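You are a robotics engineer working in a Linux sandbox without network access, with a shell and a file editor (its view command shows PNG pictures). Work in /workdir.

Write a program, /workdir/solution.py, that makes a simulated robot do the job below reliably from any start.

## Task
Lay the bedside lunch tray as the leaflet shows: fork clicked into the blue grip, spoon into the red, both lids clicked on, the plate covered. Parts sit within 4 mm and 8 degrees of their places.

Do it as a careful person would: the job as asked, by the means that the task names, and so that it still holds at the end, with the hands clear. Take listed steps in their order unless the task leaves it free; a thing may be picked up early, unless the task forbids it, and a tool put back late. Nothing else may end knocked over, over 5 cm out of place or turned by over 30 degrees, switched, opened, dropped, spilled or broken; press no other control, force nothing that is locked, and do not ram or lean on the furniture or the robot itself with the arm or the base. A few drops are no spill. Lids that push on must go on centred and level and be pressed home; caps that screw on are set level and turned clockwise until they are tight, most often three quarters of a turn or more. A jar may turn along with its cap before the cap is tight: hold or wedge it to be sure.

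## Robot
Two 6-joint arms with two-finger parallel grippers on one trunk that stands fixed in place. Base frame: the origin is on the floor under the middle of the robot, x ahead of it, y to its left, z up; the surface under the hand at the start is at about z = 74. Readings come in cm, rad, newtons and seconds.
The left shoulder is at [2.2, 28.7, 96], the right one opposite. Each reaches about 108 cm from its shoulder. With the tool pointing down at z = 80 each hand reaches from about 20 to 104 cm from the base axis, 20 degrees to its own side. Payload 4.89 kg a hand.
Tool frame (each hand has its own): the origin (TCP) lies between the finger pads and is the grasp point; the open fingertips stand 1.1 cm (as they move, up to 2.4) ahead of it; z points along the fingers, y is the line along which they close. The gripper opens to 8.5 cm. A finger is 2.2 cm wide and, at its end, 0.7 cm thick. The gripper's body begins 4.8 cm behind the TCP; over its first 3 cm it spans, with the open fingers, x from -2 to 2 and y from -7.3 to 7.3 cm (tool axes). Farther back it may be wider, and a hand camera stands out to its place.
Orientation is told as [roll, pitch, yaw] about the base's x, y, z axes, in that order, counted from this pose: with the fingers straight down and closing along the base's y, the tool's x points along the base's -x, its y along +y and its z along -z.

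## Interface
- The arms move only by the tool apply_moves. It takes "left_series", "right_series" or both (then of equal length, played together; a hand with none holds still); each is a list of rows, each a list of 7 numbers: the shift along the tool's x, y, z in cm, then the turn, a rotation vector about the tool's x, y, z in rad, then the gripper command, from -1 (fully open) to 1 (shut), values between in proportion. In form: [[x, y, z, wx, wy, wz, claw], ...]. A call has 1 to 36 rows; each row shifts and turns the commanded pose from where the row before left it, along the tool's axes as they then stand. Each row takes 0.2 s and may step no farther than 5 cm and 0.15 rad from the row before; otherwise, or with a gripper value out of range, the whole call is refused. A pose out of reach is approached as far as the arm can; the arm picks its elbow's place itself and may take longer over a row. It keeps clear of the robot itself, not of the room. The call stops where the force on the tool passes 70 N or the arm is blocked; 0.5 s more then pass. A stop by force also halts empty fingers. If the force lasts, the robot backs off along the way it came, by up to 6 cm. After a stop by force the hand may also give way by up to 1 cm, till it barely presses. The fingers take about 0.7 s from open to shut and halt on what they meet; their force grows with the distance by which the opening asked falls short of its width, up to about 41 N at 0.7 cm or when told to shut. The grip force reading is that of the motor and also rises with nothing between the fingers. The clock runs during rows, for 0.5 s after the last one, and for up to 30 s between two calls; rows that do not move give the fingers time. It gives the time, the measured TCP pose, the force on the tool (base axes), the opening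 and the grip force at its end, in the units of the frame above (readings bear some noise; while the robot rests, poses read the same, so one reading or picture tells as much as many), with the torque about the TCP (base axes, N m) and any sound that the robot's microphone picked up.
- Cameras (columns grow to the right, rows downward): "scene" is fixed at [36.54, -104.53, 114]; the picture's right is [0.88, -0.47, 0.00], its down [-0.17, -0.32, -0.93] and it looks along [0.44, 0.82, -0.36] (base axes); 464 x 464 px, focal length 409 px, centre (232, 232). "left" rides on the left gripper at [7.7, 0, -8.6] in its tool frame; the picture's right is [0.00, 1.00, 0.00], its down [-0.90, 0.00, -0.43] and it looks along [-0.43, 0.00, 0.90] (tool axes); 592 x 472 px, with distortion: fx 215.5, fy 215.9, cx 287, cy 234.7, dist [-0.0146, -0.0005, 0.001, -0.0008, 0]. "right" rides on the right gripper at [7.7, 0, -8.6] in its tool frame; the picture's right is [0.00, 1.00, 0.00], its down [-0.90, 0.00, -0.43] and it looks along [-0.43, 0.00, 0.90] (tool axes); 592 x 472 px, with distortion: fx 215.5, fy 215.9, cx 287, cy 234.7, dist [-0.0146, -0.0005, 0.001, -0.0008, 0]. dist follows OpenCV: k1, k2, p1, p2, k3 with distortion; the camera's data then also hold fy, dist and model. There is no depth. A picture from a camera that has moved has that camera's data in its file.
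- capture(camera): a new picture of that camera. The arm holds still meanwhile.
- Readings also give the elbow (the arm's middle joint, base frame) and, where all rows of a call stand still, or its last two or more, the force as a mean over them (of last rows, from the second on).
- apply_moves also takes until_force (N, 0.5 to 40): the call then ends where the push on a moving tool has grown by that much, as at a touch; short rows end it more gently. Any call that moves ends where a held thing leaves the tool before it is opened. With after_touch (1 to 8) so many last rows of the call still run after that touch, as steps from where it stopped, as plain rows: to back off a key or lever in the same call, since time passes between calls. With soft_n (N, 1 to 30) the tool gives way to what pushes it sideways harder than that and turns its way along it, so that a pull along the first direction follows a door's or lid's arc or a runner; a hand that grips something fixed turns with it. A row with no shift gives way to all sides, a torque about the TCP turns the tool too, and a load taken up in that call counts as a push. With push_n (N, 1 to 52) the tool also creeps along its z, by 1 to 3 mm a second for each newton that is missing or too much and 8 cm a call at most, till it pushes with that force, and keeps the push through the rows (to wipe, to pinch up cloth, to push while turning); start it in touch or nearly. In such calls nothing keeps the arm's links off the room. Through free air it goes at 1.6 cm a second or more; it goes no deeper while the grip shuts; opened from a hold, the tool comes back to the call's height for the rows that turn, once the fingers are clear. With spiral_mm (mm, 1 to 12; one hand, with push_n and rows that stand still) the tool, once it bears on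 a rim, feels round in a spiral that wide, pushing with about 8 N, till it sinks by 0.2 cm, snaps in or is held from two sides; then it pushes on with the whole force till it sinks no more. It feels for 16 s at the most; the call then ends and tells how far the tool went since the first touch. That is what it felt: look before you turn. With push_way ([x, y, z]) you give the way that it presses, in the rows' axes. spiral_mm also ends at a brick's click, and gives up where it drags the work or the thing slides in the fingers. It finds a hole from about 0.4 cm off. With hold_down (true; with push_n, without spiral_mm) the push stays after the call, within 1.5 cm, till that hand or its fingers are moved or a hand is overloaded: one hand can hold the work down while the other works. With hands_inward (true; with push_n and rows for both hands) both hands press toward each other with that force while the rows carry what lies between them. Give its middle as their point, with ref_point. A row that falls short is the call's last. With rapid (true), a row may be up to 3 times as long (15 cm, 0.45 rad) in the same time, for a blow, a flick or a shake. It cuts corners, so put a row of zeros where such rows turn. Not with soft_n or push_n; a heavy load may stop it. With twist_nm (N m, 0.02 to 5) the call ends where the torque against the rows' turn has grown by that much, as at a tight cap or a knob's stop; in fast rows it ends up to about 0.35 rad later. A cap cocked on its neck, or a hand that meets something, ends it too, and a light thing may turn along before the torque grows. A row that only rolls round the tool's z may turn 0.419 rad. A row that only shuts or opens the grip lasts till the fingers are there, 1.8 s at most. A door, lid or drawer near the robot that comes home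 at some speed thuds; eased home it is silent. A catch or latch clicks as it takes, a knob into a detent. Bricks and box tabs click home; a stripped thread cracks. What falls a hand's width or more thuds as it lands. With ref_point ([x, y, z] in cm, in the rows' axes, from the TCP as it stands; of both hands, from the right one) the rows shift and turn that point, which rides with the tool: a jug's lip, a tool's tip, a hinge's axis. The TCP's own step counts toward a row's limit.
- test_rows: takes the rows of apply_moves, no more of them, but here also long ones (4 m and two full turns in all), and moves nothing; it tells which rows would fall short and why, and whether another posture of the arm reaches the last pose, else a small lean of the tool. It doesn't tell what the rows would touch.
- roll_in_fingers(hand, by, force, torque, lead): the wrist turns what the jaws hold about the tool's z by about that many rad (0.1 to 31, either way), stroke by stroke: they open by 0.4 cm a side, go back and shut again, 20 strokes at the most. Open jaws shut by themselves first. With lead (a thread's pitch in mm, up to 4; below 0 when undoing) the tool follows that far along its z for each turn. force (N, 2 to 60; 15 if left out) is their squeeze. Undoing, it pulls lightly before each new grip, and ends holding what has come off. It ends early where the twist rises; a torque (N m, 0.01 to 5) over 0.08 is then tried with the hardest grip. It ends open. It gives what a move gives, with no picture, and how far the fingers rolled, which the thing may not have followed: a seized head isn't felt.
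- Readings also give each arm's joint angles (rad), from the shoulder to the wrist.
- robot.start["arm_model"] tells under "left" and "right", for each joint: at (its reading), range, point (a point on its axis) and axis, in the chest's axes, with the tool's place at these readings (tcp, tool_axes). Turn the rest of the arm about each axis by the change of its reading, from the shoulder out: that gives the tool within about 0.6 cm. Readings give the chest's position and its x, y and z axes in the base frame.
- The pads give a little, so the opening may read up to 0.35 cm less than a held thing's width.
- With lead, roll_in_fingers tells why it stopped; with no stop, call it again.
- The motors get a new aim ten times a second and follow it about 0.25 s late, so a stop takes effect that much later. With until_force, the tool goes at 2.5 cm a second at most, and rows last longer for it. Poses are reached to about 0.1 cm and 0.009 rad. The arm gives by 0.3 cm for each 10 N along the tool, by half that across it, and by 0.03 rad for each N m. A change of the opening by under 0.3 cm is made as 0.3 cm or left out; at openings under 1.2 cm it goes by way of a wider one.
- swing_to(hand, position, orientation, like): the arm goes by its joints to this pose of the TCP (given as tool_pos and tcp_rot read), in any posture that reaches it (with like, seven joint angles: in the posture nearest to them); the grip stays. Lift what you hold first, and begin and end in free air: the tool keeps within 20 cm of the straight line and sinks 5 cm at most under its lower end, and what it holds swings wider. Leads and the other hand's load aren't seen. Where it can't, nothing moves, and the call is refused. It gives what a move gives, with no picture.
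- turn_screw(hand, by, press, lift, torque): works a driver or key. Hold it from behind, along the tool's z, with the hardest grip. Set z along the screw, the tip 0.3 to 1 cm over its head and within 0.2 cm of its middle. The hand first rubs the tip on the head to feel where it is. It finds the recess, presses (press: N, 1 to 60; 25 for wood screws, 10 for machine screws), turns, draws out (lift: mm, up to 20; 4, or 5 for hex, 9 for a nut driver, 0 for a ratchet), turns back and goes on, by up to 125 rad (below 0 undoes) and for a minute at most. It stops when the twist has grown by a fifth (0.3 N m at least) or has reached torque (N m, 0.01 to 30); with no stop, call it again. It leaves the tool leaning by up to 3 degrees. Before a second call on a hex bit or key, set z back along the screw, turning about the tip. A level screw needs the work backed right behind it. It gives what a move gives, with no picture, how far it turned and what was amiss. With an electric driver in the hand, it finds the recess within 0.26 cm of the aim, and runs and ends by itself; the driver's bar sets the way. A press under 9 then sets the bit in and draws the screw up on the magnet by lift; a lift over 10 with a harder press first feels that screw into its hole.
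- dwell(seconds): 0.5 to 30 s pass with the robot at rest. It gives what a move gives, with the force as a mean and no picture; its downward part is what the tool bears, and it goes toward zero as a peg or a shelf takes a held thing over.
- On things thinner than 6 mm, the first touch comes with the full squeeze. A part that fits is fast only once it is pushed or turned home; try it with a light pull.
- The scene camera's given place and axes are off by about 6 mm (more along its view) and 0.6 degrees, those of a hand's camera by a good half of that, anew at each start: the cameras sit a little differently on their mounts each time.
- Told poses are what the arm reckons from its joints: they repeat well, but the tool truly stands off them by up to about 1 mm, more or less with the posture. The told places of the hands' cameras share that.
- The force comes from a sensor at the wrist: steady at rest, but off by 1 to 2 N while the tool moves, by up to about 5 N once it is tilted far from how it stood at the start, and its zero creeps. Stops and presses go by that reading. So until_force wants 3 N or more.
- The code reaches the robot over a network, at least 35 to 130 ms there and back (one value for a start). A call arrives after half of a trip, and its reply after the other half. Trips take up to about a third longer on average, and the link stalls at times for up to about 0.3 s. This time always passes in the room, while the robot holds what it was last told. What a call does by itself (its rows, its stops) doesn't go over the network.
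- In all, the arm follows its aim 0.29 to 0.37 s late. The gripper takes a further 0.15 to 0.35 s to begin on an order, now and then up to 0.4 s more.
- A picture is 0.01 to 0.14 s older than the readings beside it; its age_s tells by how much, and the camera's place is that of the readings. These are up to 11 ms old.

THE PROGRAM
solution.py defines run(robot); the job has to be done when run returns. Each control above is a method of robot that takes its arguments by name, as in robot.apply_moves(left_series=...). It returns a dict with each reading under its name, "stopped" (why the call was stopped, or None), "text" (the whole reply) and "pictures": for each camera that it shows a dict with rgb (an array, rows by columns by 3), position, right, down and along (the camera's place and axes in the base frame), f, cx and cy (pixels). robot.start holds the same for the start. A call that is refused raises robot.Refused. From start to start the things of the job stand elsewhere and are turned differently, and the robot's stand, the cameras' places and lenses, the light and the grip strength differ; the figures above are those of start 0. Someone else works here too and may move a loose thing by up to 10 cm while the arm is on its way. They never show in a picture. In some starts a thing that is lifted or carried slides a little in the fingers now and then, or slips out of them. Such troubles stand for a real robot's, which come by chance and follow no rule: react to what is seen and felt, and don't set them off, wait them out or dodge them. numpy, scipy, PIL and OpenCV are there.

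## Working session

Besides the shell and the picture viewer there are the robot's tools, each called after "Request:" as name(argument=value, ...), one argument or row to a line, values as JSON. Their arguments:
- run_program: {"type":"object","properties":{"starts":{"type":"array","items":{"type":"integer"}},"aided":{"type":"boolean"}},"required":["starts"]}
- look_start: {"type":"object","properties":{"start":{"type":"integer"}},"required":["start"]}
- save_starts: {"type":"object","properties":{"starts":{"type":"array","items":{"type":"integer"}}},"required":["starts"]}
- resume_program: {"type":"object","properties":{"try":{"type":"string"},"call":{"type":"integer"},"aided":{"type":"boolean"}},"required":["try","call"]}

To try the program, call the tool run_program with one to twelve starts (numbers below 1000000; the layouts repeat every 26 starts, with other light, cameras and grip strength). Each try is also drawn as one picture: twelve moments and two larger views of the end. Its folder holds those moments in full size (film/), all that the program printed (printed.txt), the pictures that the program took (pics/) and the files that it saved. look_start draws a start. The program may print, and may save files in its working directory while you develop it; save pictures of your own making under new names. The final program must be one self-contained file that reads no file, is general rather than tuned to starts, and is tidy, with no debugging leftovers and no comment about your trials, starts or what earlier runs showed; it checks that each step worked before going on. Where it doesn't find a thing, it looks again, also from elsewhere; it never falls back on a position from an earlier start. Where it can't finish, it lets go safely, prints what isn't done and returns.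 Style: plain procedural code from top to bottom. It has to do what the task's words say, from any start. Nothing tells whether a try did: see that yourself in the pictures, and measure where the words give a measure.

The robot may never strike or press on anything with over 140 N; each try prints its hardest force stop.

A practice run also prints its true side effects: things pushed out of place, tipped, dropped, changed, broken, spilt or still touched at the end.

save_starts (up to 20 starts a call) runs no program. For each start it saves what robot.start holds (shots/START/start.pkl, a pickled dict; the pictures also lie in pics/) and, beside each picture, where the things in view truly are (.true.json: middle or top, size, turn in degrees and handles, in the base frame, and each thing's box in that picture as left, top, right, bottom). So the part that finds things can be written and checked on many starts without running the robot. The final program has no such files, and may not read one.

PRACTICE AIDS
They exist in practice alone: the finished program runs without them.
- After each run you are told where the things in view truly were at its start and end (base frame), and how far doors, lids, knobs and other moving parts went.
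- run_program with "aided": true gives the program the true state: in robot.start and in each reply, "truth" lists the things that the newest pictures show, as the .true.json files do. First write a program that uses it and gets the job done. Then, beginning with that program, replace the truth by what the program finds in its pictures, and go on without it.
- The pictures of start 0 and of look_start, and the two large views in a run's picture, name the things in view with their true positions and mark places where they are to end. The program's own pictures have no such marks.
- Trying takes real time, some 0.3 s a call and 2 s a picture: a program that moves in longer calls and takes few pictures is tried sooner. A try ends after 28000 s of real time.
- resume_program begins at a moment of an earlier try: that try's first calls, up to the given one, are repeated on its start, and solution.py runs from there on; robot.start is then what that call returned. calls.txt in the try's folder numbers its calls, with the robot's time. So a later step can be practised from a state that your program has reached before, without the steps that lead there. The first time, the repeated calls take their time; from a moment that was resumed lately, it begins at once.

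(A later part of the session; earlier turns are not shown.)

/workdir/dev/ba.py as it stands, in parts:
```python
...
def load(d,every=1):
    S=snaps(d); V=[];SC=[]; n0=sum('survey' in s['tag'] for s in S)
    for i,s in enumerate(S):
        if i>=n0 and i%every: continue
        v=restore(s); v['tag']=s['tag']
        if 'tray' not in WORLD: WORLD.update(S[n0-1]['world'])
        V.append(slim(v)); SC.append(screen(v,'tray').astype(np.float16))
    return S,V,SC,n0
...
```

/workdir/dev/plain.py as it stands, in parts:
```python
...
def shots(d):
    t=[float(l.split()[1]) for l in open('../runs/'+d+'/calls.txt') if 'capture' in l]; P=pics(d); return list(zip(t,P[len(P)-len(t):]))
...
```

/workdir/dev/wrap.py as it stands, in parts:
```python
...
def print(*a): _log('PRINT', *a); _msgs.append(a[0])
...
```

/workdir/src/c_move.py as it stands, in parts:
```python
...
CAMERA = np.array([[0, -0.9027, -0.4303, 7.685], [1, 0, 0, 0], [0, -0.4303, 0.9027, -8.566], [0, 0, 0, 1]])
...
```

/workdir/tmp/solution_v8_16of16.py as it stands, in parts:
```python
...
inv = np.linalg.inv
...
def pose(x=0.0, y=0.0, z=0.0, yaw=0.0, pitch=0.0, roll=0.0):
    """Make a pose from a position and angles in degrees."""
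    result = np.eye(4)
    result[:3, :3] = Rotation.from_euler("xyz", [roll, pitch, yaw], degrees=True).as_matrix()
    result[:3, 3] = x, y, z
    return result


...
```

```bash
cd /workdir; cat src/b_plan.py
```

```text
# ---------------------------------------------------------------- planning

CELL, CORNER, CELLS = 0.2, np.array([20.0, -90.0]), np.array([620, 900])
MARGINS = np.array([0.0, 0.05, 0.2, 0.6, 1.0, 1.6, 2.4])
BALL = np.array([p for p in np.ndindex(3, 3, 3) if p != (1, 1, 1)]) - 1.0
BALL /= norm(BALL, axis=1, keepdims=True)


def tool(hand):
    """The measured pose of a hand's TCP."""
    reading = STATE["reading"]
    return pose(*reading[hand + "_tool_pos"], *np.degrees(reading[hand + "_tcp_rot"])[::-1]) @ DOWN


def opening(hand):
    return STATE["reading"][hand + "_grip_width"]


def arm(hand, tools):
    """Solve the arm for many tool poses: points along its links, spare reach and wrist roll."""
    side, base = SIDE[hand], STATE["shoulder"][hand]
    ahead = tools[:, :3, 2]
    wrist = tools[:, :3, 3] - 24.22 * ahead
    x, y = (wrist - base)[:, :2].T
    azimuth = np.arctan2(y, x) + side * np.arcsin(np.minimum(13.4 / np.hypot(x, y), 1))
    out = np.c_[np.cos(azimuth), np.sin(azimuth), 0 * azimuth]
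    across = np.cross([0, 0, 1], out)
    axis = np.cross(ahead, across)
    bend = norm(axis, axis=1)
    axis /= bend[:, None] + 1e-9
    knuckle = wrist - 10 * axis
    far, high = ((knuckle - base) * out).sum(1), knuckle[:, 2] - base[2]
    span = np.hypot(far, high)
    rise = np.arctan2(high, far) + np.arccos(np.clip((42.5 ** 2 + span ** 2 - 39.2 ** 2) / (85 * span), -1, 1))
    elbow = base + 42.5 * (np.cos(rise)[:, None] * out + np.sin(rise)[:, None] * [0, 0, 1])
    links = [wrist + k * ahead for k in (-3, 4, 9)] + [knuckle + k * axis for k in (-3, 5)]
    links += [knuckle + side * k * across for k in (6, 13)]
    links += [knuckle + side * 12.7 * across + k * (elbow - knuckle - side * 12.7 * across)
              for k in (0.15, 0.3, 0.45, 0.6, 0.8, 1.0)]
    roll = np.degrees(np.arctan2((axis * tools[:, :3, 1]).sum(1), -(axis * tools[:, :3, 0]).sum(1)))
    spare = np.min([81.7 - span, 12 * (bend - 0.35), 0.5 * (far - 21), 0.15 * (172 - np.abs(roll))], 0)
    return np.stack(links, 1), spare, roll


def arm_pieces(hand, frame):
    """A whole arm as convex pieces, with room for the robot's own collision check."""
    links = arm(hand, frame[None])[0][0]
    pieces = [place(frame, piece) for piece in hand_pieces(opening(hand))]
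    return ([(piece[:, None] + 1.5 * BALL).reshape(-1, 3) for piece in pieces]
            + [centre + 8.0 * BALL for centre in links])


def solids(skip):
    return [place(frame, piece) for name, frame in WORLD.items() if name not in skip
            for piece in HOLLOW.get(name, SOLIDS[name])]


def terrain(pieces):
    """Height maps of the table with these pieces on it, widened by each of the margins."""
    heights = np.full(CELLS, TABLE, np.float32)
    for piece in sorted(pieces, key=lambda points: points[:, 2].max()):
        cells = np.round((piece[:, 1::-1] - CORNER[::-1]) / CELL).astype(np.int32)
        cv2.fillConvexPoly(heights, cv2.convexHull(cells), float(piece[:, 2].max()))
    sizes = 2 * np.round(MARGINS[1:] / CELL).astype(int) + 1
    return np.stack([cv2.dilate(heights, cv2.getStructuringElement(cv2.MORPH_ELLIPSE, (size, size)))
                     for size in sizes])


def relief(hand, skip=(), extra=()):
    """Height maps of all that stands in this hand's way."""
    return terrain(solids(skip) + arm_pieces(OTHER[hand], tool(OTHER[hand])) + list(extra))


def headroom(maps, points):
    """Least height of each set of points over each of the maps."""
    cells = np.clip(np.round((points[..., :2] - CORNER) / CELL).astype(int), 0, CELLS - 1)
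    return (points[..., 2] - maps[:, cells[..., 0], cells[..., 1]]).min(-1)


def arm_points(links):
    return (links[:, :, None] + 5.0 * BALL[BALL[:, 2] <= 0]).reshape(len(links), -1, 3)


def strain(hand, tools, width, maps):
    """Cost of standing at each tool pose; infinite if out of reach or touching anything."""
    links, spare, _ = arm(hand, tools)
    cost = np.full(len(tools), np.inf)
    ok = (spare > 0.6) & (tools[:, 2, 2] < -0.4)
    if ok.any():
        pieces = hand_pieces(width)
        fingers, body, limb = (
            MARGINS[(headroom(maps, points) > least).sum(0)] for points, least in (
                (place(tools[ok], np.concatenate(pieces[:2])), 0.05),
                (place(tools[ok], np.concatenate(pieces[2:])), 0.35), (arm_points(links[ok]), 1.5)))
        cost[ok] = np.where((fingers > 0) & (body > 0.5) & (limb > 1.5),
                            0.8 / (fingers + 0.1) + 1.5 / (body + 0.05) + 1.5 / spare[ok], np.inf)
    return cost


def backed_off(tools, share=1.0):
    """The pose from which the hand looks at its target and starts its approach."""
    return pose(z=4.0 * share) @ tools @ pose(z=-3.5 * share)


def approach_strain(hand, tools, width, maps):
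    cost = strain(hand, tools, width, maps)
    for share in (0.4, 1.0):
        ok = np.isfinite(cost)
        cost[ok] += 0.2 * strain(hand, backed_off(tools[ok], share), width, maps)
    return cost


def blend(start, end, shares, winding, delay):
    """Poses between two poses. They turn about the vertical all the way, but tip only after the delay."""
    x, y, z, w = Rotation.from_matrix(end[:3, :3] @ start[:3, :3].T).as_quat()
    turn = (np.degrees(2 * np.arctan2(z, w)) + 180) % 360 - 180 + 360 * winding
    tip = Rotation.from_matrix((pose(yaw=-turn) @ end)[:3, :3] @ start[:3, :3].T).as_rotvec()
    tips = Rotation.from_rotvec(np.outer(np.maximum(shares - delay, 0) / (1 - delay), tip))
    turns = Rotation.from_rotvec(np.outer(shares, [0, 0, np.radians(turn)]))
    frames = np.tile(np.eye(4), (len(shares), 1, 1))
    frames[:, :3, :3] = (turns * tips).as_matrix() @ start[:3, :3]
    frames[:, :3, 3] = start[:3, 3] + np.outer(shares, end[:3, 3] - start[:3, 3])
    return frames


def courses(hand, start, end, delay):
    """Straight and bowed ways between two poses, the straight one first; heights are left for later."""
    shares = np.linspace(0, 1, 51)
    across = np.cross((end - start)[:3, 3], [0, 0, 1]) + 1e-6
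    home = (STATE["shoulder"][hand] - (start + end)[:3, 3] / 2) * [1, 1, 0]
    bows = [size * home / norm(home) for size in (0, 6, 14, 24)]
    bows += [size * across / norm(across) * [1, 1, 0] for size in (4, -4, 9, -9, 15, -15, 22, -22)]
    for winding in (0, 1, -1):
        straight = blend(start, end, shares, winding, delay)
        for shape in (shares, shares ** 2, 1 - (1 - shares) ** 2):
            for bow in bows:
                frames = straight.copy()
                frames[:, :3, 3] += np.outer(np.sin(np.pi * shape), bow)
                yield frames


def route(hand, start, end, width, maps, load=(), delay=0.0):
    """Poses that lead from start to end clear of everything; None if there is no way.

    An empty hand goes high. A load is kept over the table, and goes round things rather than over them.
    """
    cloud = np.concatenate(hand_pieces(width) + list(load))
    ends = np.array([start, end])
    least_spare = min(0.2, arm(hand, ends)[1].min() - 0.1)
    best_path, best_cost = None, np.inf
    for frames in courses(hand, start, end, delay):
        links, _, roll = arm(hand, frames)
        if np.abs(np.diff(roll)).max() > 90:
            continue
        swing = np.arccos(np.clip((frames[1:, :3, :3] * frames[:-1, :3, :3]).sum((1, 2)) / 2 - 0.5, -1, 1))
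        steps = np.r_[0, norm(np.diff(frames[:, :2, 3], axis=0), axis=1) + 5 * swing]
        gone = np.cumsum(steps)
        points = np.concatenate([place(frames, cloud), arm_points(links)], 1)
        needed = maximum_filter1d(frames[:, 2, 3] + 2.2 - headroom(maps[-2:-1], points)[0], 3)
        needed[[0, -1]] = np.maximum(needed[[0, -1]], ends[:, 2, 3])
        if not load:
            cruise = np.minimum(TABLE + 16, np.minimum(start[2, 3] + gone, end[2, 3] + gone[-1] - gone))
            needed = np.max([needed, cruise, frames[:, 2, 3]], 0)
        frames[:, 2, 3] = (needed - 0.8 * np.abs(gone - gone[:, None])).max(1)
        path = np.concatenate([start[None], frames, end[None]])
        cost = gone[-1] + np.abs(np.diff(path[:, 2, 3])).sum()
        if load:
            fall = place(frames, np.concatenate(load))[..., 2].min(1) - TABLE
            inside = np.r_[ends[:, :2, 3], WORLD["tray"][:2, 3] + [(-8, -45), (25, 45)]]
            astray = norm(frames[:, :2, 3] - np.clip(frames[:, :2, 3], inside.min(0), inside.max(0)), axis=1)
            cost += steps @ ((fall / 3) ** 2 + 4 * astray)
        if cost < best_cost and arm(hand, frames)[1].min() > least_spare:
            best_path, best_cost = path, cost
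            if not load and needed.max() < max(TABLE + 24, ends[:, 2, 3].max() + 1):
                break
    if best_path is None and delay:
        return route(hand, start, end, width, maps, load)
    return best_path


def grasp_poses(spec, lean, out, along):
    """Tool poses, in the part's frame, that put the pads on the part; one for each spin."""
    slant = np.radians(min(abs(lean), 80))
    depth = np.clip((spec["height"] - spec["floor"] - 1.1 * np.sin(slant)) / np.cos(slant), 0.4, spec["depth"])
    grasp = pose(0, out, spec["height"], pitch=lean) @ DOWN @ pose(z=depth - tip_ahead(spec["width"]))
    return [pose(*along, yaw=spin) @ grasp for spin in spec["spins"]]


def reach_in(hand, name, tools, pads, width, maps):
    """For each of many grasps: how much higher the fingers have to stay, how deep they then bite, and the cost."""
    shut = GRASPS[name]["width"]
    fingers = place(tools, np.concatenate(hand_pieces(width)[:2] + hand_pieces(shut)[:2]))
    shy = np.maximum(0.08 - headroom(maps[1:2], fingers)[0], 0)
    tips = place(tools, np.array([(x, 0, tip_ahead(shut)) for x in (-1.1, 1.1)]))
    bite = pads[:, 2] - tips[..., 2].min(1) - shy
    tools = twist(np.outer(shy, (0, 0, 1, 0, 0, 0))) @ tools
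    cost = approach_strain(hand, tools, width, maps) + 4 * (1 + tools[:, 2, 2])
    cost += 2 * shy + 12 * np.maximum(0.4 - bite, 0)
    return shy, bite, np.where((shy == 0) | (bite > (-0.15 if name in FLAT else 0.2)), cost, np.inf)


def plan(name, start, goal):
    """Choose a hand and a grasp that suit both ends of a transfer; rather not one that was tried before.

    Gives (hand, grasp in the part's frame, opening on the way in, how much deeper the fingers
    may feel their way, the goal turned to suit the grasp), or None.
    """
    spec = GRASPS[name]
    spins = np.array(spec["spins"])
    count, turns = len(spins), spins - spins[:, None]
    options = [(lean, out, along) for lean in range(-spec["lean"], spec["lean"] + 1, 10)
               for out in {spec["out"], -spec["out"]} for along in [(0, 0, 0)] + ALONG.get(name, [])]
    grasps = np.array([grasp_poses(spec, *option) for option in options]).reshape(-1, 4, 4)
    offside = np.repeat([norm(along) for _, _, along in options], count)
    pads = np.repeat([np.add(along, (0, 0, spec["height"])) for _, _, along in options], count, 0)
    takes, puts = start @ grasps, goal @ grasps
    jaw_axes = [tools[:, :3, 1].reshape(-1, count, 3) for tools in (takes, puts)]
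    swing = np.arccos(np.clip(jaw_axes[0] @ jaw_axes[1].transpose(0, 2, 1), -1, 1))
    stale = sum(4 / (1 + norm((takes - tried) * (2, 2, 2, 1), axis=(1, 2)) ** 2) for tried in STATE["tried"])
    choices = []
    for hand in SIDE:
        maps = relief(hand, skip=[name])
        shy_there, bite_there, there = reach_in(hand, name, puts, place(goal, pads), spec["width"] + 0.8, maps)
        there += 4 * np.abs(puts[:, 2, 1])
        for gap, risk in ((spec["gap"], 0), (spec["width"] + 0.8, 3 if start[2, 2] > 0.98 else 0.3)):
            shy_here, bite_here, here = reach_in(hand, name, takes, place(start, pads), gap, maps)
            here += risk + stale + offside + 2 * np.maximum(takes[:, 2, 0], 0)
            costs = here.reshape(-1, count, 1) + there.reshape(-1, 1, count) + 0.15 * swing
            costs = np.where(turns % spec["period"] == 0, costs, np.inf).reshape(-1, count)
            for k in np.argsort(costs.min(1))[:8]:
                spin = costs[k].argmin()
                end = goal @ pose(yaw=turns[k % count, spin])
                j = k - k % count + spin
                raised = shy_there[j] * end[2, :3] if shy_there[j] > shy_here[k] + 0.1 else shy_here[k] * start[2, :3]
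                grasp, deeper = pose(*raised) @ grasps[k], np.clip(0.45 - min(bite_here[k], bite_there[j]), 0, 0.3)
                choices.append((costs[k, spin], hand, grasp, gap, deeper, end, maps))
    for cost, hand, grasp, gap, deeper, end, maps in sorted(choices, key=lambda choice: choice[0]):
        load = [place(inv(grasp), piece) for piece in SOLIDS[name]]
        if cost < np.inf and route(hand, start @ grasp, end @ grasp, spec["width"], maps, load) is not None:
            return hand, grasp, gap, deeper, end
    return None
```

View /workdir/runs/043_start1054/film.png

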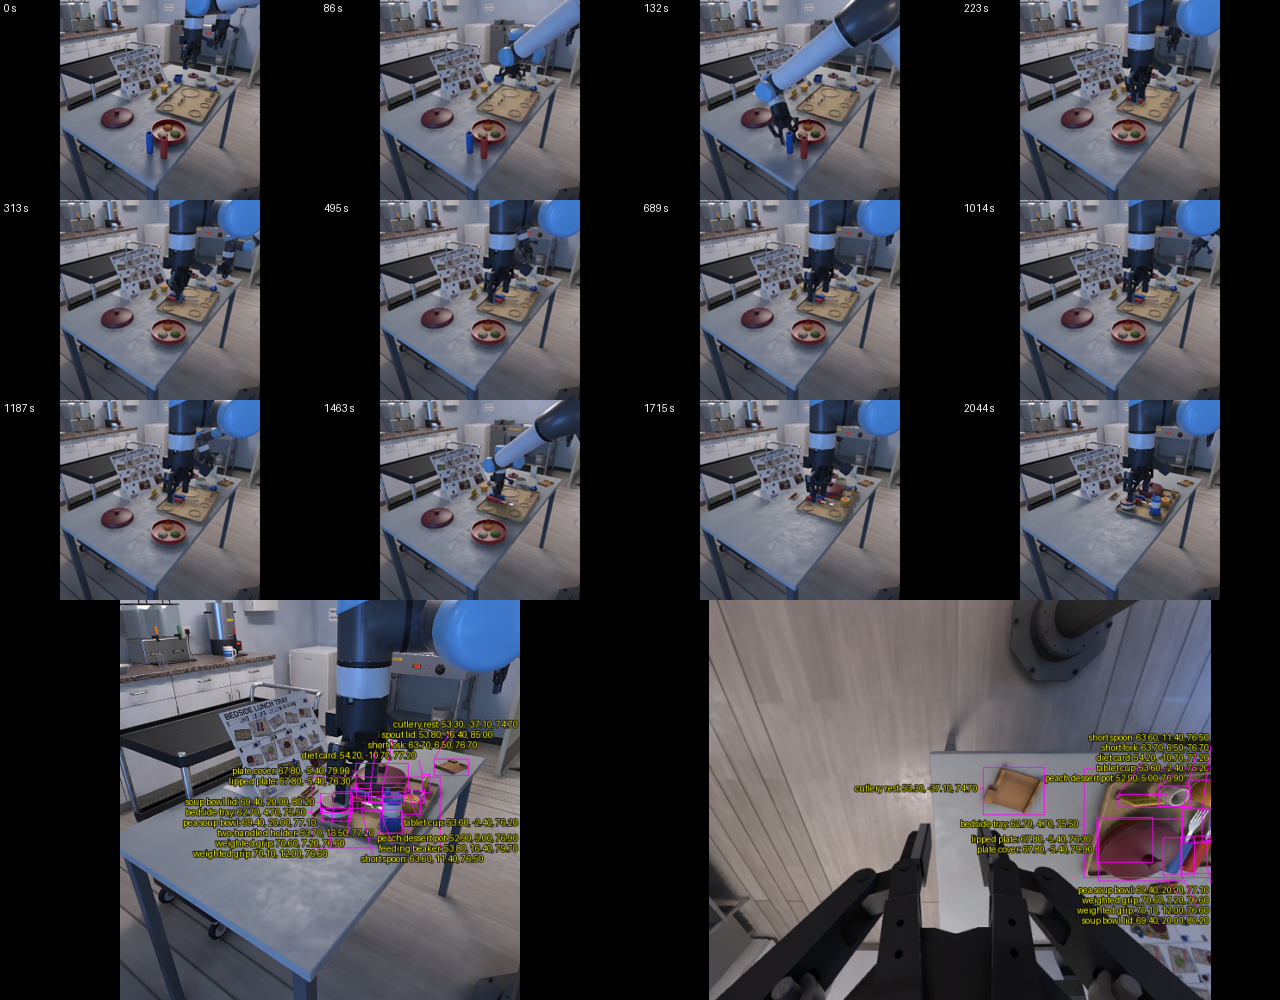

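```bash
cd /workdir/dev; cat lib.py; cat fake.py; cat layouts.py | head -30; sed -n 146,229p ../src/a_model.py; sed -n 455,499p ../src/e_task.py
```

```text
import sys,time,glob,pickle,os; os.environ['OMP_NUM_THREADS']='1'; sys.path[:0]=['/workdir','/workdir/dev']
import tw
exec(compile(''.join(open(f'/workdir/src/{n}.py').read() for n in('a_model','b_plan','c_move','d_see','e_task')),'SRC','exec'))
np.set_printoptions(suppress=True,linewidth=200,precision=3)
class Rep:
    def capture(s,camera): return dict(pictures={camera:s.p})
def reset():
    STATE.clear(); WORLD.clear(); HELD.clear(); LAID.clear()
    STATE.update(gains={h:np.ones(3) for h in SIDE},robot=Rep(),tried=[],claw={},shoulder={h:np.array([6,42.*s,96]) for h,s in SIDE.items()},mount={h:np.eye(4) for h in SIDE})
def view_of(snap):
    p,t,l,h=snap[:4]; STATE['robot'].p=p; STATE['reading']=l; v=photograph(h); v['rgb']=p['rgb']; v['truth']=t; return v
def snaps(folder):
    S=pickle.load(open(folder+'/snaps.pkl','rb'))
    files=sorted((f for f in glob.glob(folder+'/pics/*.png') if not f.split('/')[-1].startswith('000_')),key=lambda f:int(f.split('/')[-1].split('_')[0]))
    for s,f in zip(S,files[len(files)-len(S):] if len(files)>len(S) else files): s['file']=f; s['folder']=folder
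    return S
def restore(s):
    reset(); WORLD.update(s['world']); HELD.update(s['held']); LAID.extend(s['laid']); STATE['mount']=dict(s['mount']); STATE['gains'].update(s.get('gains') or gains_of(s['folder']))
    return load_view(s)
def load_view(s):
    p=dict(s['pic']); p['rgb']=cv2.imread(s['file'])[:,:,::-1].copy()
    v=view_of((p,s['truth'],s['reading'],s['hand'])); v['id']=s['id']; return v
def draw(v,items,scale=2,box=None,gain=1.3,hidden=None,text=None):
    im=np.clip(cv2.resize(v['rgb'][:,:,::-1],None,fx=scale,fy=scale,interpolation=cv2.INTER_CUBIC)*gain,0,255).astype(np.uint8); allp=[]
    if hidden is not None: im[cv2.resize(hidden,None,fx=scale,fy=scale,interpolation=0)>900,0]=160
    for n,f in items:
        P=sample(outline(n,f,v)+(RIDGES if n=='tray' else []),spacing_for(n,60))[0]; uv=project(v,place(f,P)); allp.append(uv)
        for x,y in ((uv+.5)*scale-.5).round().astype(int):
            if 0<=x<im.shape[1] and 0<=y<im.shape[0]: cv2.circle(im,(int(x),int(y)),1,(0,255,0),-1)
    if box:
        c=np.clip(np.median(allp[0],0)*scale,box//2,[im.shape[1]-box//2,im.shape[0]-box//2]).astype(int); im=im[c[1]-box//2:c[1]+box//2,c[0]-box//2:c[0]+box//2].copy()
    if text: cv2.putText(im,text,(4,14),0,.45,(0,255,255))
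    return im
from view import grid
def wrap(a,p=360): return (a+p/2)%p-p/2
TN={v:k for k,v in tw.NAMES.items()}; TN.update({'blue grip':'weighted grip','red grip':'weighted grip'})
def centre(n,f):
    P=np.concatenate(SOLIDS[n]); return place(f,(P.min(0)+P.max(0))[None]/2)[0]
def drawm(v,n,f,scale=3,box=520,text=''):
    hid=screen(v,n); im=draw(v,[],scale); P,found,w,across=match(n,v,hid,f,sample(outline(n,f,v),spacing_for(n,50)),.05,False); U=project(v,place(f,P)); off=((U-found)*across).sum(1)
    for p,o,ww in zip(U,off,w): cv2.circle(im,tuple(((p+.5)*scale-.5).round().astype(int)),2,(0,255,0) if ww*np.exp(-.5*o*o)>.45 else (0,0,255),-1)
    c=np.clip(project(v,centre(n,f)[None])[0]*scale,box//2,[im.shape[1]-box//2,im.shape[0]-box//2]).astype(int); im=im[c[1]-box//2:c[1]+box//2,c[0]-box//2:c[0]+box//2].copy()
    cv2.putText(im,text,(4,14),0,.5,(0,255,255)); return im
_G={}
def gains_of(folder):
    if folder not in _G:
        _G[folder]={}; keep=dict(WORLD),dict(HELD),dict(STATE['mount']); S=snaps(folder); t=[s for s in S if 'tray' in s['world']][0]
        WORLD.clear(); HELD.clear(); STATE['mount']=dict(t['mount']); V=[load_view(s) for s in S[:8]]
        balance(V,place(t['world']['tray'],block((-17,17),(-11,11),(FLOOR,FLOOR))),1.); _G[folder]=dict(STATE['gains'])
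        WORLD.update(keep[0]); HELD.update(keep[1]); STATE['mount']=keep[2]
    return _G[folder]
import pickle,numpy as np
from scipy.spatial.transform import Rotation as Rot
class Fake:
    def __init__(s,start):
        s.start=pickle.load(open(f'/workdir/shots/{start}/start.pkl','rb')); s.r=dict(s.start); s.rows=0; s.calls=0; s.s=start
    def apply_moves(s,**kw):
        s.r=dict(s.r); s.calls+=1
        for h in('left','right'):
            rows=kw.get(h+'_series')
            if not rows: continue
            assert len(rows)<=36
            R=Rot.from_euler('xyz',s.r[h+'_tcp_rot']).as_matrix()@np.diag([-1.,1,-1]); p=np.array(s.r[h+'_tool_pos'],float)
            for row in rows:
                assert np.linalg.norm(row[:3])<=5 and np.linalg.norm(row[3:6])<=.15,row
                p=p+R@row[:3]; R=R@Rot.from_rotvec(row[3:6]).as_matrix(); s.rows+=1
            s.r[h+'_tool_pos']=p.tolist(); s.r[h+'_tcp_rot']=Rot.from_matrix(R@np.diag([-1.,1,-1])).as_euler('xyz').tolist(); s.r[h+'_grip_width']=4.25*(1-row[6])
        return s.r
    def capture(s,camera):
        from layouts import truth
        return dict(pictures={camera:{}},truth=truth(s.s))
import json,glob,pickle,numpy as np,cv2
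def truth(s):
    out={}
    for c in ['scene','left','right']:
        d=json.load(open(f'/workdir/shots/{s}/pics/000_{c}.true.json'))
        for t in d['things']:
            key=(t['name'],tuple(t['centre']))
            out[key]=t
    return list(out.values())
if __name__=='__main__':
    tiles=[]
    for s in range(26):
        T=truth(s)
        d=pickle.load(open(f'/workdir/shots/{s}/start.pkl','rb'))
        im=np.full((330,600,3),255,np.uint8)
        P=lambda x,y:(int(300-y*3.5),int(330-(x-35)*3.5))
        for t in T:
            x,y,z=t['centre']; sx,sy,sz=t['size']
            if t['tilt']>45: sy=sz
            a=np.radians(t['yaw']); u=np.array([np.cos(a),np.sin(a)]); v=np.array([-u[1],u[0]])
            if abs(sx-sy)<0.01: cv2.circle(im,P(x,y),int(sx/2*3.5),(0,0,0))
            else:
                pts=np.array([P(*(np.array([x,y])+i*u*sx/2+j*v*sy/2)) for i,j in[(1,1),(1,-1),(-1,-1),(-1,1)]])
                cv2.polylines(im,[pts],True,(0,0,0))
            cv2.putText(im,''.join(w[:2] for w in t['name'].split()),P(x,y),0,0.35,(0,0,255))
        cv2.putText(im,f'{s} n={len(T)}',(5,20),0,0.6,(255,0,0))
        tiles.append(im)
        print(s,len(T),d['left_tool_pos'],d['right_tool_pos'],d['pictures']['scene']['position'],[(t['centre'],t['yaw'],t['size']) for t in T if 'tray' in t['name']])
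    tiles.append(tiles[0]*0)
    for k in range(3):
HOLLOW = {"plate": [ring(8.0, 0.9)] + hoop(7.9, 3.17) + hoop(8.15, 3.17)
          + [ring(radius, z, x, y) for radius, z in ((2.4, 1.8), (1.9, 2.4), (1.3, 2.75)) for x, y in MOUNDS]}

# How each part is taken; the jaws close along y after a turn by one of the spins.
# width: between the pads; squeeze: opening asked; gap: opening on the way in;
# out, height: where the pads meet the part; depth: how far the tips reach past that;
# floor: lowest height for a fingertip; lean: most tilt of the tool against the part;
# period: turn that leaves the part looking the same.
ALL_ROUND = range(0, 360, 10)
GRASP_KEYS = "width", "squeeze", "gap", "out", "height", "depth", "floor", "lean", "period", "spins"
GRASPS = {name: dict(zip(GRASP_KEYS, row)) for name, row in {
    "blue grip": (2.8, 0.0, 3.9, 0.0, 5.2, 0.8, 0.0, 110, 10, ALL_ROUND),
    "red grip": (2.8, 0.0, 3.9, 0.0, 5.2, 0.8, 0.0, 110, 10, ALL_ROUND),
    "fork": (1.0, 0.0, 3.0, 0.0, 0.1, 0.55, -0.6, 10, 360, (90,)),
    "spoon": (1.0, 0.0, 3.0, 0.0, 0.1, 0.55, -0.6, 10, 360, (90,)),
    "pot": (5.05, 4.7, 7.0, 0.0, 4.0, 2.0, 1.6, 100, 10, ALL_ROUND),
    "cup": (3.85, 3.5, 5.8, 0.0, 2.7, 1.5, 1.0, 100, 10, ALL_ROUND),
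    "card": (6.0, 5.65, 7.6, 0.0, 3.5, 1.3, 1.7, 140, 180, (90, 270)),
    "plate": (0.5, 0.0, 2.4, 8.1, 2.6, 1.4, 1.2, 20, 360, ALL_ROUND),
    "cover": (2.9, 0.0, 5.2, 0.0, 5.1, 1.6, 3.4, 40, 10, ALL_ROUND),
    "bowl": (0.45, 0.0, 2.4, 4.0, 4.3, 1.3, 3.0, 40, 10, ALL_ROUND),
    "bowl lid": (2.5, 0.0, 4.8, 0.0, 2.7, 1.3, 1.35, 50, 10, ALL_ROUND),
    "holder": (5.8, 0.0, 7.6, 0.0, 3.6, 1.4, 1.6, 50, 180, (0, 180)),
    "beaker": (4.9, 0.0, 6.8, 0.0, 7.6, 1.5, 5.4, 100, 10, ALL_ROUND),
    "spout lid": (5.6, 0.0, 7.4, 0.0, 1.0, 0.75, 0.25, 130, 360, ALL_ROUND),
}.items()}
# Long parts can also be taken this far from the usual point.
ALONG = {"blue grip": [(0, 0, -3), (0, 0, 3)], "red grip": [(0, 0, -3), (0, 0, 3)],
         "fork": [(0, -2.5, 0), (0, -5, 0)], "spoon": [(0, -2.5, 0), (0, -5, 0)], "beaker": [(0, 0, -2)],
         "card": [(0, 0, -1.5), (0, 0, 0.7)]}

# The leaflet's steps in order: part -> (what it goes on, its pose there, how deep it sinks in).
STEPS = {
    "blue grip": ("tray", pose(CRADLES["blue grip"], -12.75, 2.6, roll=-90), 1.5),
    "red grip": ("tray", pose(CRADLES["red grip"], -12.75, 2.6, roll=-90), 1.5),
    "fork": ("blue grip", pose(0, 0.12, 11.6, roll=90), 5.0),
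    "spoon": ("red grip", pose(0, 0.12, 11.6, roll=90), 5.0),
    "pot": ("tray", pose(*RINGS["pot"][:2], FLOOR), 0.5),
    "cup": ("tray", pose(*RINGS["cup"][:2], FLOOR), 0.5),
    "card": ("tray", pose(-14.5, 10.0, FLOOR), 1.2),
    "plate": ("tray", pose(*RINGS["plate"][:2], FLOOR), 0.5),
    "cover": ("plate", pose(z=2.4), 0.8),
    "bowl": ("tray", pose(*RINGS["bowl"][:2], FLOOR), 0.5),
    "bowl lid": ("bowl", pose(z=4.2), 0.5),
    "holder": ("tray", pose(*RINGS["holder"][:2], FLOOR), 0.5),
    "beaker": ("holder", pose(z=0.4), 4.6),
    "spout lid": ("beaker", pose(z=8.4), 0.8),
}
CUTLERY = ("fork", "spoon")
FLAT = CUTLERY + ("card",)
TOPPLING = ("blue grip", "red grip", "card", "beaker", "cup", "pot", "holder")
SLIM = TOPPLING + ("spout lid",)  # held between the jaws, which hide nothing of them
# The rolls at which a fallen part comes to rest, on the table or on an edge.
FALLS = {**dict.fromkeys(TOPPLING, (90,)), "cup": (40, 90), "pot": (40, 90), "spout lid": (115, 205)}
# Lids that click on: the height of the face that is pressed, and how far the click lowers them.
LIDS = {"bowl lid": (1.1, 0.2), "spout lid": (1.3, 0.2)}


def middle(name, frame=np.eye(4)):
    """The middle of a thing's main piece."""
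    return place(frame, (SOLIDS[name][0].min(0) + SOLIDS[name][0].max(0))[None] / 2)[0]


def grounded(name, frame):
    """Shift a pose so that the thing lies on the plane z = 0, with its middle over the origin."""
    return pose(*-middle(name, frame)[:2], -place(frame, np.concatenate(SOLIDS[name]))[:, 2].min()) @ frame


def tip_ahead(width):
    """How far the fingertips stand ahead of the TCP at this opening."""
    return np.sqrt(5.7 ** 2 - (width / 2 - 0.6) ** 2) - 3.3


def hand_pieces(width):
    """The gripper in its tool frame: two fingers, two linkages, body, cable block, camera."""
    half, tip = width / 2, tip_ahead(width)
    finger = np.r_[block((-1.1, 1.1), (half, half + 0.7), (tip, tip - 4.15)),
                   block((-0.7, 0.7), (half + 0.7, half + 1.15), (tip - 1.2, tip - 4.15))]
    linkage = block((-1.4, 1.4), (half + 0.2, half + 3.0), (tip - 4.15, -8.5), ((-2, 2), (1.0, 7.2)))
    body = np.r_[block((-2, 2), (-2.4, 2.4), (-4.8, -8.5)), turned((3.9, -8.8), (3.9, -13))[::3]]
    return [finger, finger * [1, -1, 1], linkage, linkage * [1, -1, 1], body,
            block((-5.6, -3), (-2.2, 2.2), (-7.5, -12.6)),
            block((6.3, 8.4), (-2.2, 2.2), (-7.8, -11.6), ((4.0, 10.2), (-2.2, 2.2)))]


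def carry(name, goal, depth):
    """Take a part, set it down at a goal and see where it has come to rest."""
    hand, end = take(name, goal)
    lift(hand)
    put(hand, end, depth)
    recheck(name, photograph(hand))
    return hand


def set_aside(name, clear_of=()):
    """Set a part down on a free spot from which one grasp takes it to its place; tell whether there was a way."""
    park_both()
    for stop, depth in stopovers(name, clear_of):
        if plan(name, WORLD[name], stop) and (clear_of or plan(name, stop, goal_of(name))):
            park(carry(name, lambda: stop, depth))
            return True
    return False


def touch_down(hand, end, depth):
    """Bring the closed fingertips to a pose and lower them from there till they touch."""
    jaws(hand, 0.0)
    travel(hand, backed_off(end))
    move(hand, end)
    if not move(hand, pose(z=-depth) @ end, 0.2, until_force=4):
        raise RuntimeError("the %s fingertips feel nothing" % hand)


def drag(name):
    """Slide or roll a part towards free room, under the fingertips."""
    points = place(WORLD[name], np.concatenate(SOLIDS[name]))
    maps = terrain(solids([name]))
    shift = max(ring(3.0, 0)[::3], key=lambda way: sum(
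        np.minimum(headroom(maps, points[:, None] + share * way), 0).sum() for share in (0.3, 0.6, 1)))
    top = pose(*middle(name, WORLD[name])[:2] - 0.15 * shift[:2], points[:, 2].max() + 1.0)
    tools = np.array([top @ pose(yaw=yaw, pitch=lean) @ DOWN @ pose(z=-tip_ahead(0))
                      for yaw in range(0, 360, 30) for lean in (-30, -15, 0, 15)])
    hand = "left" if top[1, 3] > 0 else "right"
    costs = approach_strain(hand, pose(z=-0.7) @ tools, 0.0, relief(hand, skip=[name])) + 4 * tools[:, 2, 2]
    if not np.isfinite(costs.min()):
        raise RuntimeError("no hand can reach the %s" % name)
    touch_down(hand, tools[costs.argmin()], 1.0 + np.ptp(points[:, 2]))
    move(hand, pose(z=-0.15) @ tool(hand))
    move(hand, pose(*shift) @ tool(hand), 0.3, until_force=8)
```

```bash
cd /workdir/dev; cat > t_1054.py <<'E'
exec(open('plain.py').read())
from layouts import truth
def T_of(f):
    j=json.load(open(f[:-4]+'.json')); C=pose(*j['position']); C[:3,:3]=np.c_[j['right'],j['down'],j['along']]; return C@inv(CAMERA)
for t,f in shots('043_start1054'):
    if 250<t<470 or 1180<t<1420:
        T=T_of(f); print('%.0f'%t,f[:-4].split('_')[-1][0],T[:3,3].round(1),'z',T[:3,2].round(2),'x',T[:3,0].round(2))
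E
python3 t_1054.py
```

```text
258 r [57.2  6.1 79.4] z [ 0.01 -0.01 -1.  ] x [1.   0.1  0.01]
284 r [64.5  6.8 85.8] z [-0.01 -0.   -1.  ] x [ 1.    0.09 -0.01]
298 r [ 62.3 -13.5 103. ] z [ 0.  0. -1.] x [-1.  0. -0.]
303 r [ 55.7 -38.3  85. ] z [ 0.   -0.01 -1.  ] x [ 0.28  0.96 -0.  ]
306 r [ 55.6 -38.2  83.3] z [ 0. -0. -1.] x [ 0.29  0.96 -0.  ]
313 r [ 55.7 -38.2  79.8] z [-0. -0. -1.] x [ 0.3   0.95 -0.  ]
349 r [ 51.8 -35.8  94.9] z [ 0.43 -0.   -0.91] x [-0.91 -0.   -0.43]
353 r [ 55.3 -40.4  94.9] z [ 0.11  0.41 -0.91] x [-0.24 -0.87 -0.42]
358 r [ 55.3 -31.3  94.9] z [ 0.1  -0.41 -0.91] x [-0.24  0.87 -0.42]
362 r [ 68.  -35.9  91.8] z [-0.42 -0.   -0.91] x [-0.91  0.    0.42]
372 r [ 56.3 -35.7  87.9] z [ 0.42 -0.   -0.91] x [-0.91  0.   -0.42]
375 r [ 56.5 -36.1  87.8] z [ 0.11  0.41 -0.91] x [-0.23 -0.87 -0.42]
381 r [ 56.5 -35.4  87.8] z [ 0.11 -0.41 -0.91] x [-0.23  0.88 -0.42]
384 r [ 65.7 -35.8  83.7] z [-0.43 -0.   -0.9 ] x [-0.9   0.    0.43]
394 l [61.9 11.6 86.8] z [ 0.7  -0.   -0.71] x [-0.71 -0.   -0.7 ]
396 l [62.4 10.1 86.8] z [ 0.61  0.35 -0.71] x [-0.61 -0.35 -0.71]
403 l [77.3 14.1 86.8] z [-0.61 -0.35 -0.71] x [ 0.61  0.36 -0.71]
404 l [75.  12.7 87.2] z [-0.44 -0.25 -0.86] x [ 0.75  0.43 -0.51]
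410 l [58.6  4.8 92.1] z [ 0.43 -0.   -0.9 ] x [-0.9  -0.   -0.43]
413 l [61.7  8.8 92.1] z [ 0.1  -0.41 -0.91] x [-0.24  0.88 -0.42]
419 l [61.5  0.7 92.1] z [ 0.11  0.41 -0.91] x [-0.24 -0.88 -0.42]
423 l [74.   4.7 88.9] z [-0.43 -0.   -0.9 ] x [-0.9   0.    0.43]
431 r [ 62.1 -13.4 103.1] z [-0.01 -0.   -1.  ] x [-1.    0.    0.01]
437 r [ 56.  -38.2  84.9] z [-0.  0. -1.] x [0.29 0.96 0.  ]
440 r [ 55.8 -38.1  83.4] z [ 0.  0. -1.] x [0.3  0.95 0.  ]
446 r [ 55.8 -38.2  79.9] z [ 0.   -0.01 -1.  ] x [ 0.3   0.95 -0.  ]
1184 r [ 57.3 -35.2  87.8] z [ 0.11 -0.41 -0.91] x [-0.23  0.88 -0.42]
1187 r [ 66.7 -35.7  83.6] z [-0.43 -0.   -0.9 ] x [-0.9   0.    0.43]
1195 l [61.8 11.5 86.8] z [ 0.71 -0.   -0.71] x [-0.71  0.   -0.71]
1198 l [62.2 10.  86.9] z [ 0.61  0.35 -0.71] x [-0.61 -0.36 -0.71]
1204 l [77.3 14.  86.8] z [-0.61 -0.35 -0.71] x [ 0.62  0.35 -0.71]
1206 l [74.9 12.6 87.2] z [-0.44 -0.25 -0.86] x [ 0.75  0.43 -0.51]
1211 l [58.5  4.8 92.1] z [ 0.43 -0.   -0.9 ] x [-0.9  -0.   -0.43]
1215 l [61.7  8.8 92.1] z [ 0.11 -0.41 -0.91] x [-0.24  0.87 -0.42]
1220 l [61.5  0.7 92.2] z [ 0.11  0.41 -0.91] x [-0.24 -0.87 -0.42]
1224 l [73.9  4.8 88.8] z [-0.42 -0.   -0.91] x [-0.91 -0.    0.42]
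1233 r [ 62.7 -13.5 103.1] z [ 0. -0. -1.] x [-1.  0. -0.]
1241 r [ 56.7 -38.   85. ] z [-0.01  0.   -1.  ] x [0.28 0.96 0.  ]
1243 r [ 56.7 -38.1  83.5] z [-0. -0. -1.] x [ 0.29  0.96 -0.  ]
1253 r [ 56.7 -38.1  79.9] z [-0. -0. -1.] x [ 0.28  0.96 -0.  ]
1275 r [56.7 10.6 79.6] z [ 0.  0. -1.] x [0.99 0.1  0.  ]
1298 r [63.9 11.4 85.8] z [-0.01 -0.   -1.  ] x [ 1.    0.09 -0.01]
1311 l [58.6  4.8 92.2] z [ 0.42 -0.01 -0.91] x [-0.91  0.   -0.42]
1314 l [61.5  8.8 92.1] z [ 0.11 -0.41 -0.91] x [-0.24  0.88 -0.42]
1320 l [61.6  0.8 92.2] z [ 0.1   0.41 -0.91] x [-0.23 -0.88 -0.42]
1324 l [73.9  4.7 88.8] z [-0.42 -0.   -0.91] x [-0.91  0.    0.42]
1327 l [63.4  9.1 88.8] z [ 0.42 -0.   -0.91] x [-0.91  0.   -0.42]
1330 l [63.6  9.4 88.7] z [ 0.11 -0.41 -0.91] x [-0.24  0.88 -0.42]
1336 l [63.6  8.7 88.7] z [ 0.11  0.41 -0.91] x [-0.24 -0.88 -0.42]
1340 l [72.8  9.1 84.5] z [-0.42 -0.   -0.91] x [-0.91 -0.    0.42]
1377 l [63.3  9.  88.9] z [ 0.42 -0.01 -0.91] x [-0.91  0.   -0.42]
1380 l [63.7  9.4 88.8] z [ 0.11 -0.41 -0.91] x [-0.24  0.87 -0.42]
1386 l [63.5  8.7 88.7] z [ 0.11  0.41 -0.91] x [-0.23 -0.88 -0.42]
1390 l [72.9  9.  84.6] z [-0.42  0.   -0.91] x [-0.91  0.    0.42]
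```

```bash
cd /workdir/dev; sed -n 60,146p ../src/a_model.py; sed -n 62,117p ../src/c_move.py
```

```text
def apart(first, second):
    """How far two poses of a small thing differ, in cm, their turn included."""
    return distance(first, second) + 3 * norm(untwist(inv(first) @ second)[3:])


def angle(first, second):
    """Degrees between two unit vectors."""
    return np.degrees(np.arccos(np.clip(first @ second, -1, 1)))


DOWN = pose(pitch=180)


# ------------------------------------------------------------------ shapes

def ring(radius, z, x=0.0, y=0.0):
    turn = np.linspace(0, 2 * np.pi, 49)
    return np.c_[x + radius * np.cos(turn), y + radius * np.sin(turn), np.full(49, z)]


def turned(*profile, x=0.0, y=0.0):
    """Points on a round solid, given as (radius, height) pairs."""
    return np.concatenate([ring(radius, z, x, y) for radius, z in profile])


def hoop(radius, z, x=0.0, y=0.0):
    """A thin round wall as convex pieces."""
    return [np.r_[ring(radius - 0.1, z, x, y)[k:k + 4], ring(radius + 0.1, z, x, y)[k:k + 4]] for k in range(0, 48, 3)]


def block(xs, ys, zs, end=None):
    """Points that fill a box; it tapers if another rectangle ends it."""
    def spread(span):
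        return np.linspace(*span, int(abs(span[1] - span[0])) + 2)
    a, b, c = (grid.ravel() for grid in np.meshgrid(spread(xs), spread(ys), spread(zs)))
    if end is not None:
        share = (c - zs[0]) / (zs[1] - zs[0])
        a = a + share * (end[0][0] + (a - xs[0]) * np.diff(end[0]) / np.diff(xs) - a)
        b = b + share * (end[1][0] + (b - ys[0]) * np.diff(end[1]) / np.diff(ys) - b)
    return np.c_[a, b, c]


FLOOR = 0.7
RINGS = {"plate": (-10.5, -4.0, 6.33), "bowl": (14.6, -8.0, 3.34), "holder": (12.5, 7.8, 3.24),
         "pot": (1.2, 9.8, 2.58), "cup": (-6.2, 9.8, 1.98)}
CRADLES = {"blue grip": 1.8, "red grip": 6.6}
LEAN = pose(roll=-30)
GRIP = [turned((1.3, 0), (1.4, 0.15), (1.4, 9.8), (1.27, 10))]
MOUNDS = (3.2, 1.16), (-2.6, 2.19), (-0.59, -3.35)
HANDLE = block((-0.52, 0.52), (-6.6, 1.6), (0, 0.25))

# Every thing is a list of convex pieces. Cutlery has its origin where it is held.
SOLIDS = {
    "tray": [block((-20, 20), (-14, 14), (0, FLOOR)), block((-18, -11), (9.3, 10.7), (0, 1.9))]
    + [block((-20, 20), (14 * s, 13.6 * s), (0, 1.75)) for s in (1, -1)]
    + [block((20 * s, 19.6 * s), (-14, 14), (0, 1.75)) for s in (1, -1)]
    + [block((x - 1, x + 1), (-13.5, -13.05), (0, 2.85)) for x in CRADLES.values()]
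    + [block((x + 1.45 * s, x + 1.8 * s), (y - 0.3, y + 0.3), (0, 2.9))
       for x in CRADLES.values() for s in (1, -1) for y in (-4, -12)]
    + [piece for x, y, radius in RINGS.values() for piece in hoop(radius, 1.25, x, y)],
    "leaflet": [place(LEAN, block((-21, 21), (0, 0.5), (z, z + 2))) for z in range(0, 30, 2)],
    "rest": [block((-4.2, 4.2), (-5.35, 4.3), (0, 0.6)), block((-4.2, 4.2), (-5.2, -4.3), (0, 1.4))],
    "stand": [block((-3.8, 3.8), (-2, 2), (0, 0.8)), block((-3.4, 3.4), (-0.7, 0.7), (0.8, 2))],
    "blue grip": GRIP,
    "red grip": GRIP,
    "fork": [HANDLE, np.r_[block((-0.52, 0.52), (1.5, 1.6), (0, 0.25)),
                           block((-1.27, 1.27), (2.9, 4.0), (0, 0.25))],
             block((-1.22, 1.22), (4.0, 7.2), (0.2, 0.5))],
    "spoon": [HANDLE, turned((1.65, 0.3), (0.8, -0.2)) * [1, 1.58, 1] + [0, 4.0, 0]],
    "pot": [turned((2.2, 0), (2.51, 4.42))],
    "cup": [turned((1.62, 0), (1.96, 3.02))],
    "card": [block((-2.95, 2.95), (-0.17, 0.17), (0, 5))],
    "plate": [turned((6.0, 0), (8.24, 0.9), (8.25, 3.17))]
    + [turned((2.4, 0.7), (2.33, 1.3), (1.85, 2.1), (0.9, 2.75), x=x, y=y) for x, y in MOUNDS],
    "cover": [turned((8.83, 0), (8.76, 0.9), (8.08, 2.0), (1.2, 3.0)), turned((1.2, 3.0), (1.42, 5.4))],
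    "bowl": [turned((2.92, 0), (4.17, 2.0), (4.17, 4.7))],
    "bowl lid": [turned((4.5, 0), (4.5, 0.72), (4.28, 1.1)), turned((1.08, 1.1), (1.24, 2.95))],
    "holder": [turned((2.8, 0), (2.88, 0.3), (2.86, 5.0))]
    + [block((3.0 * s, 6.1 * s), (-0.4, 0.4), (1.5, 4.8)) for s in (1, -1)],
    "beaker": [turned((2.36, 0), (2.44, 0.3), (2.42, 9.2))],
    "spout lid": [turned((2.75, 0), (2.79, 0.95), (2.6, 1.32)),
                  turned((1.0, 1.3), (0.52, 3.35), y=-2.0) * [1, 0.76, 1]],
}

# What is in the way of a hand that reaches into the plate.
HOLLOW = {"plate": [ring(8.0, 0.9)] + hoop(7.9, 3.17) + hoop(8.15, 3.17)

def travel(hand, end):
    """Go to a pose past whatever stands between. A grip, which could roll away, stays upright till near the end."""
    name, in_tool = HELD.get(hand, (None, None))
    load = [place(in_tool, piece) for piece in SOLIDS.get(name, ())]
    for _ in range(2):
        path = route(hand, tool(hand), end, opening(hand), relief(hand, skip=[name]), load, 0.65 * (name in CRADLES))
        if path is None:
            raise RuntimeError("no free way for the %s hand" % hand)
        stopped = follow(hand, path, 2.0 if name else 4.0)
        if not stopped and distance(tool(hand), end) < 3:
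            return
        if "left the tool" not in str(stopped):
            break
    raise RuntimeError("the %s hand was stopped on its way" % hand)


def jaws(hand, width):
    """Ask for an opening and wait till the fingers stand."""
    claw = float(np.clip(1 - width / 4.25, -1, 1))
    if claw != STATE["claw"][hand]:
        STATE["claw"][hand] = claw
        send(hand, np.zeros((2, 6)))


def park(hand):
    """Take a hand to its own side, high and out of the other's way."""
    end = pose(46, 50 * SIDE[hand], 103) @ DOWN
    if distance(tool(hand), end) > 2:
        travel(hand, end)


def park_both():
    for hand in SIDE:
        park(hand)


def begin(robot):
    for table in (STATE, WORLD, HELD, LAID):
        table.clear()
    start = robot.start
    STATE.update(robot=robot, reading=start, clicks=0, tried=[], claw={}, shoulder={}, mount={}, gains={})
    for hand in SIDE:
        STATE["claw"][hand] = -1.0
        STATE["mount"][hand] = np.eye(4)
        STATE["shoulder"][hand] = np.add(start["chest position"], start["arm_model"][hand]["point"][0])


CAMERA = np.array([[0, -0.9027, -0.4303, 7.685], [1, 0, 0, 0], [0, -0.4303, 0.9027, -8.566], [0, 0, 0, 1]])


def viewpoint(target, away, yaw, lean):
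    """Tool pose whose camera has the target in the free part of its picture, that far away."""
    sight = CAMERA[:3, 3] + away * np.array([-0.14, 0, 0.99])
    return pose(*target, yaw, lean) @ DOWN @ pose(*-sight)
```

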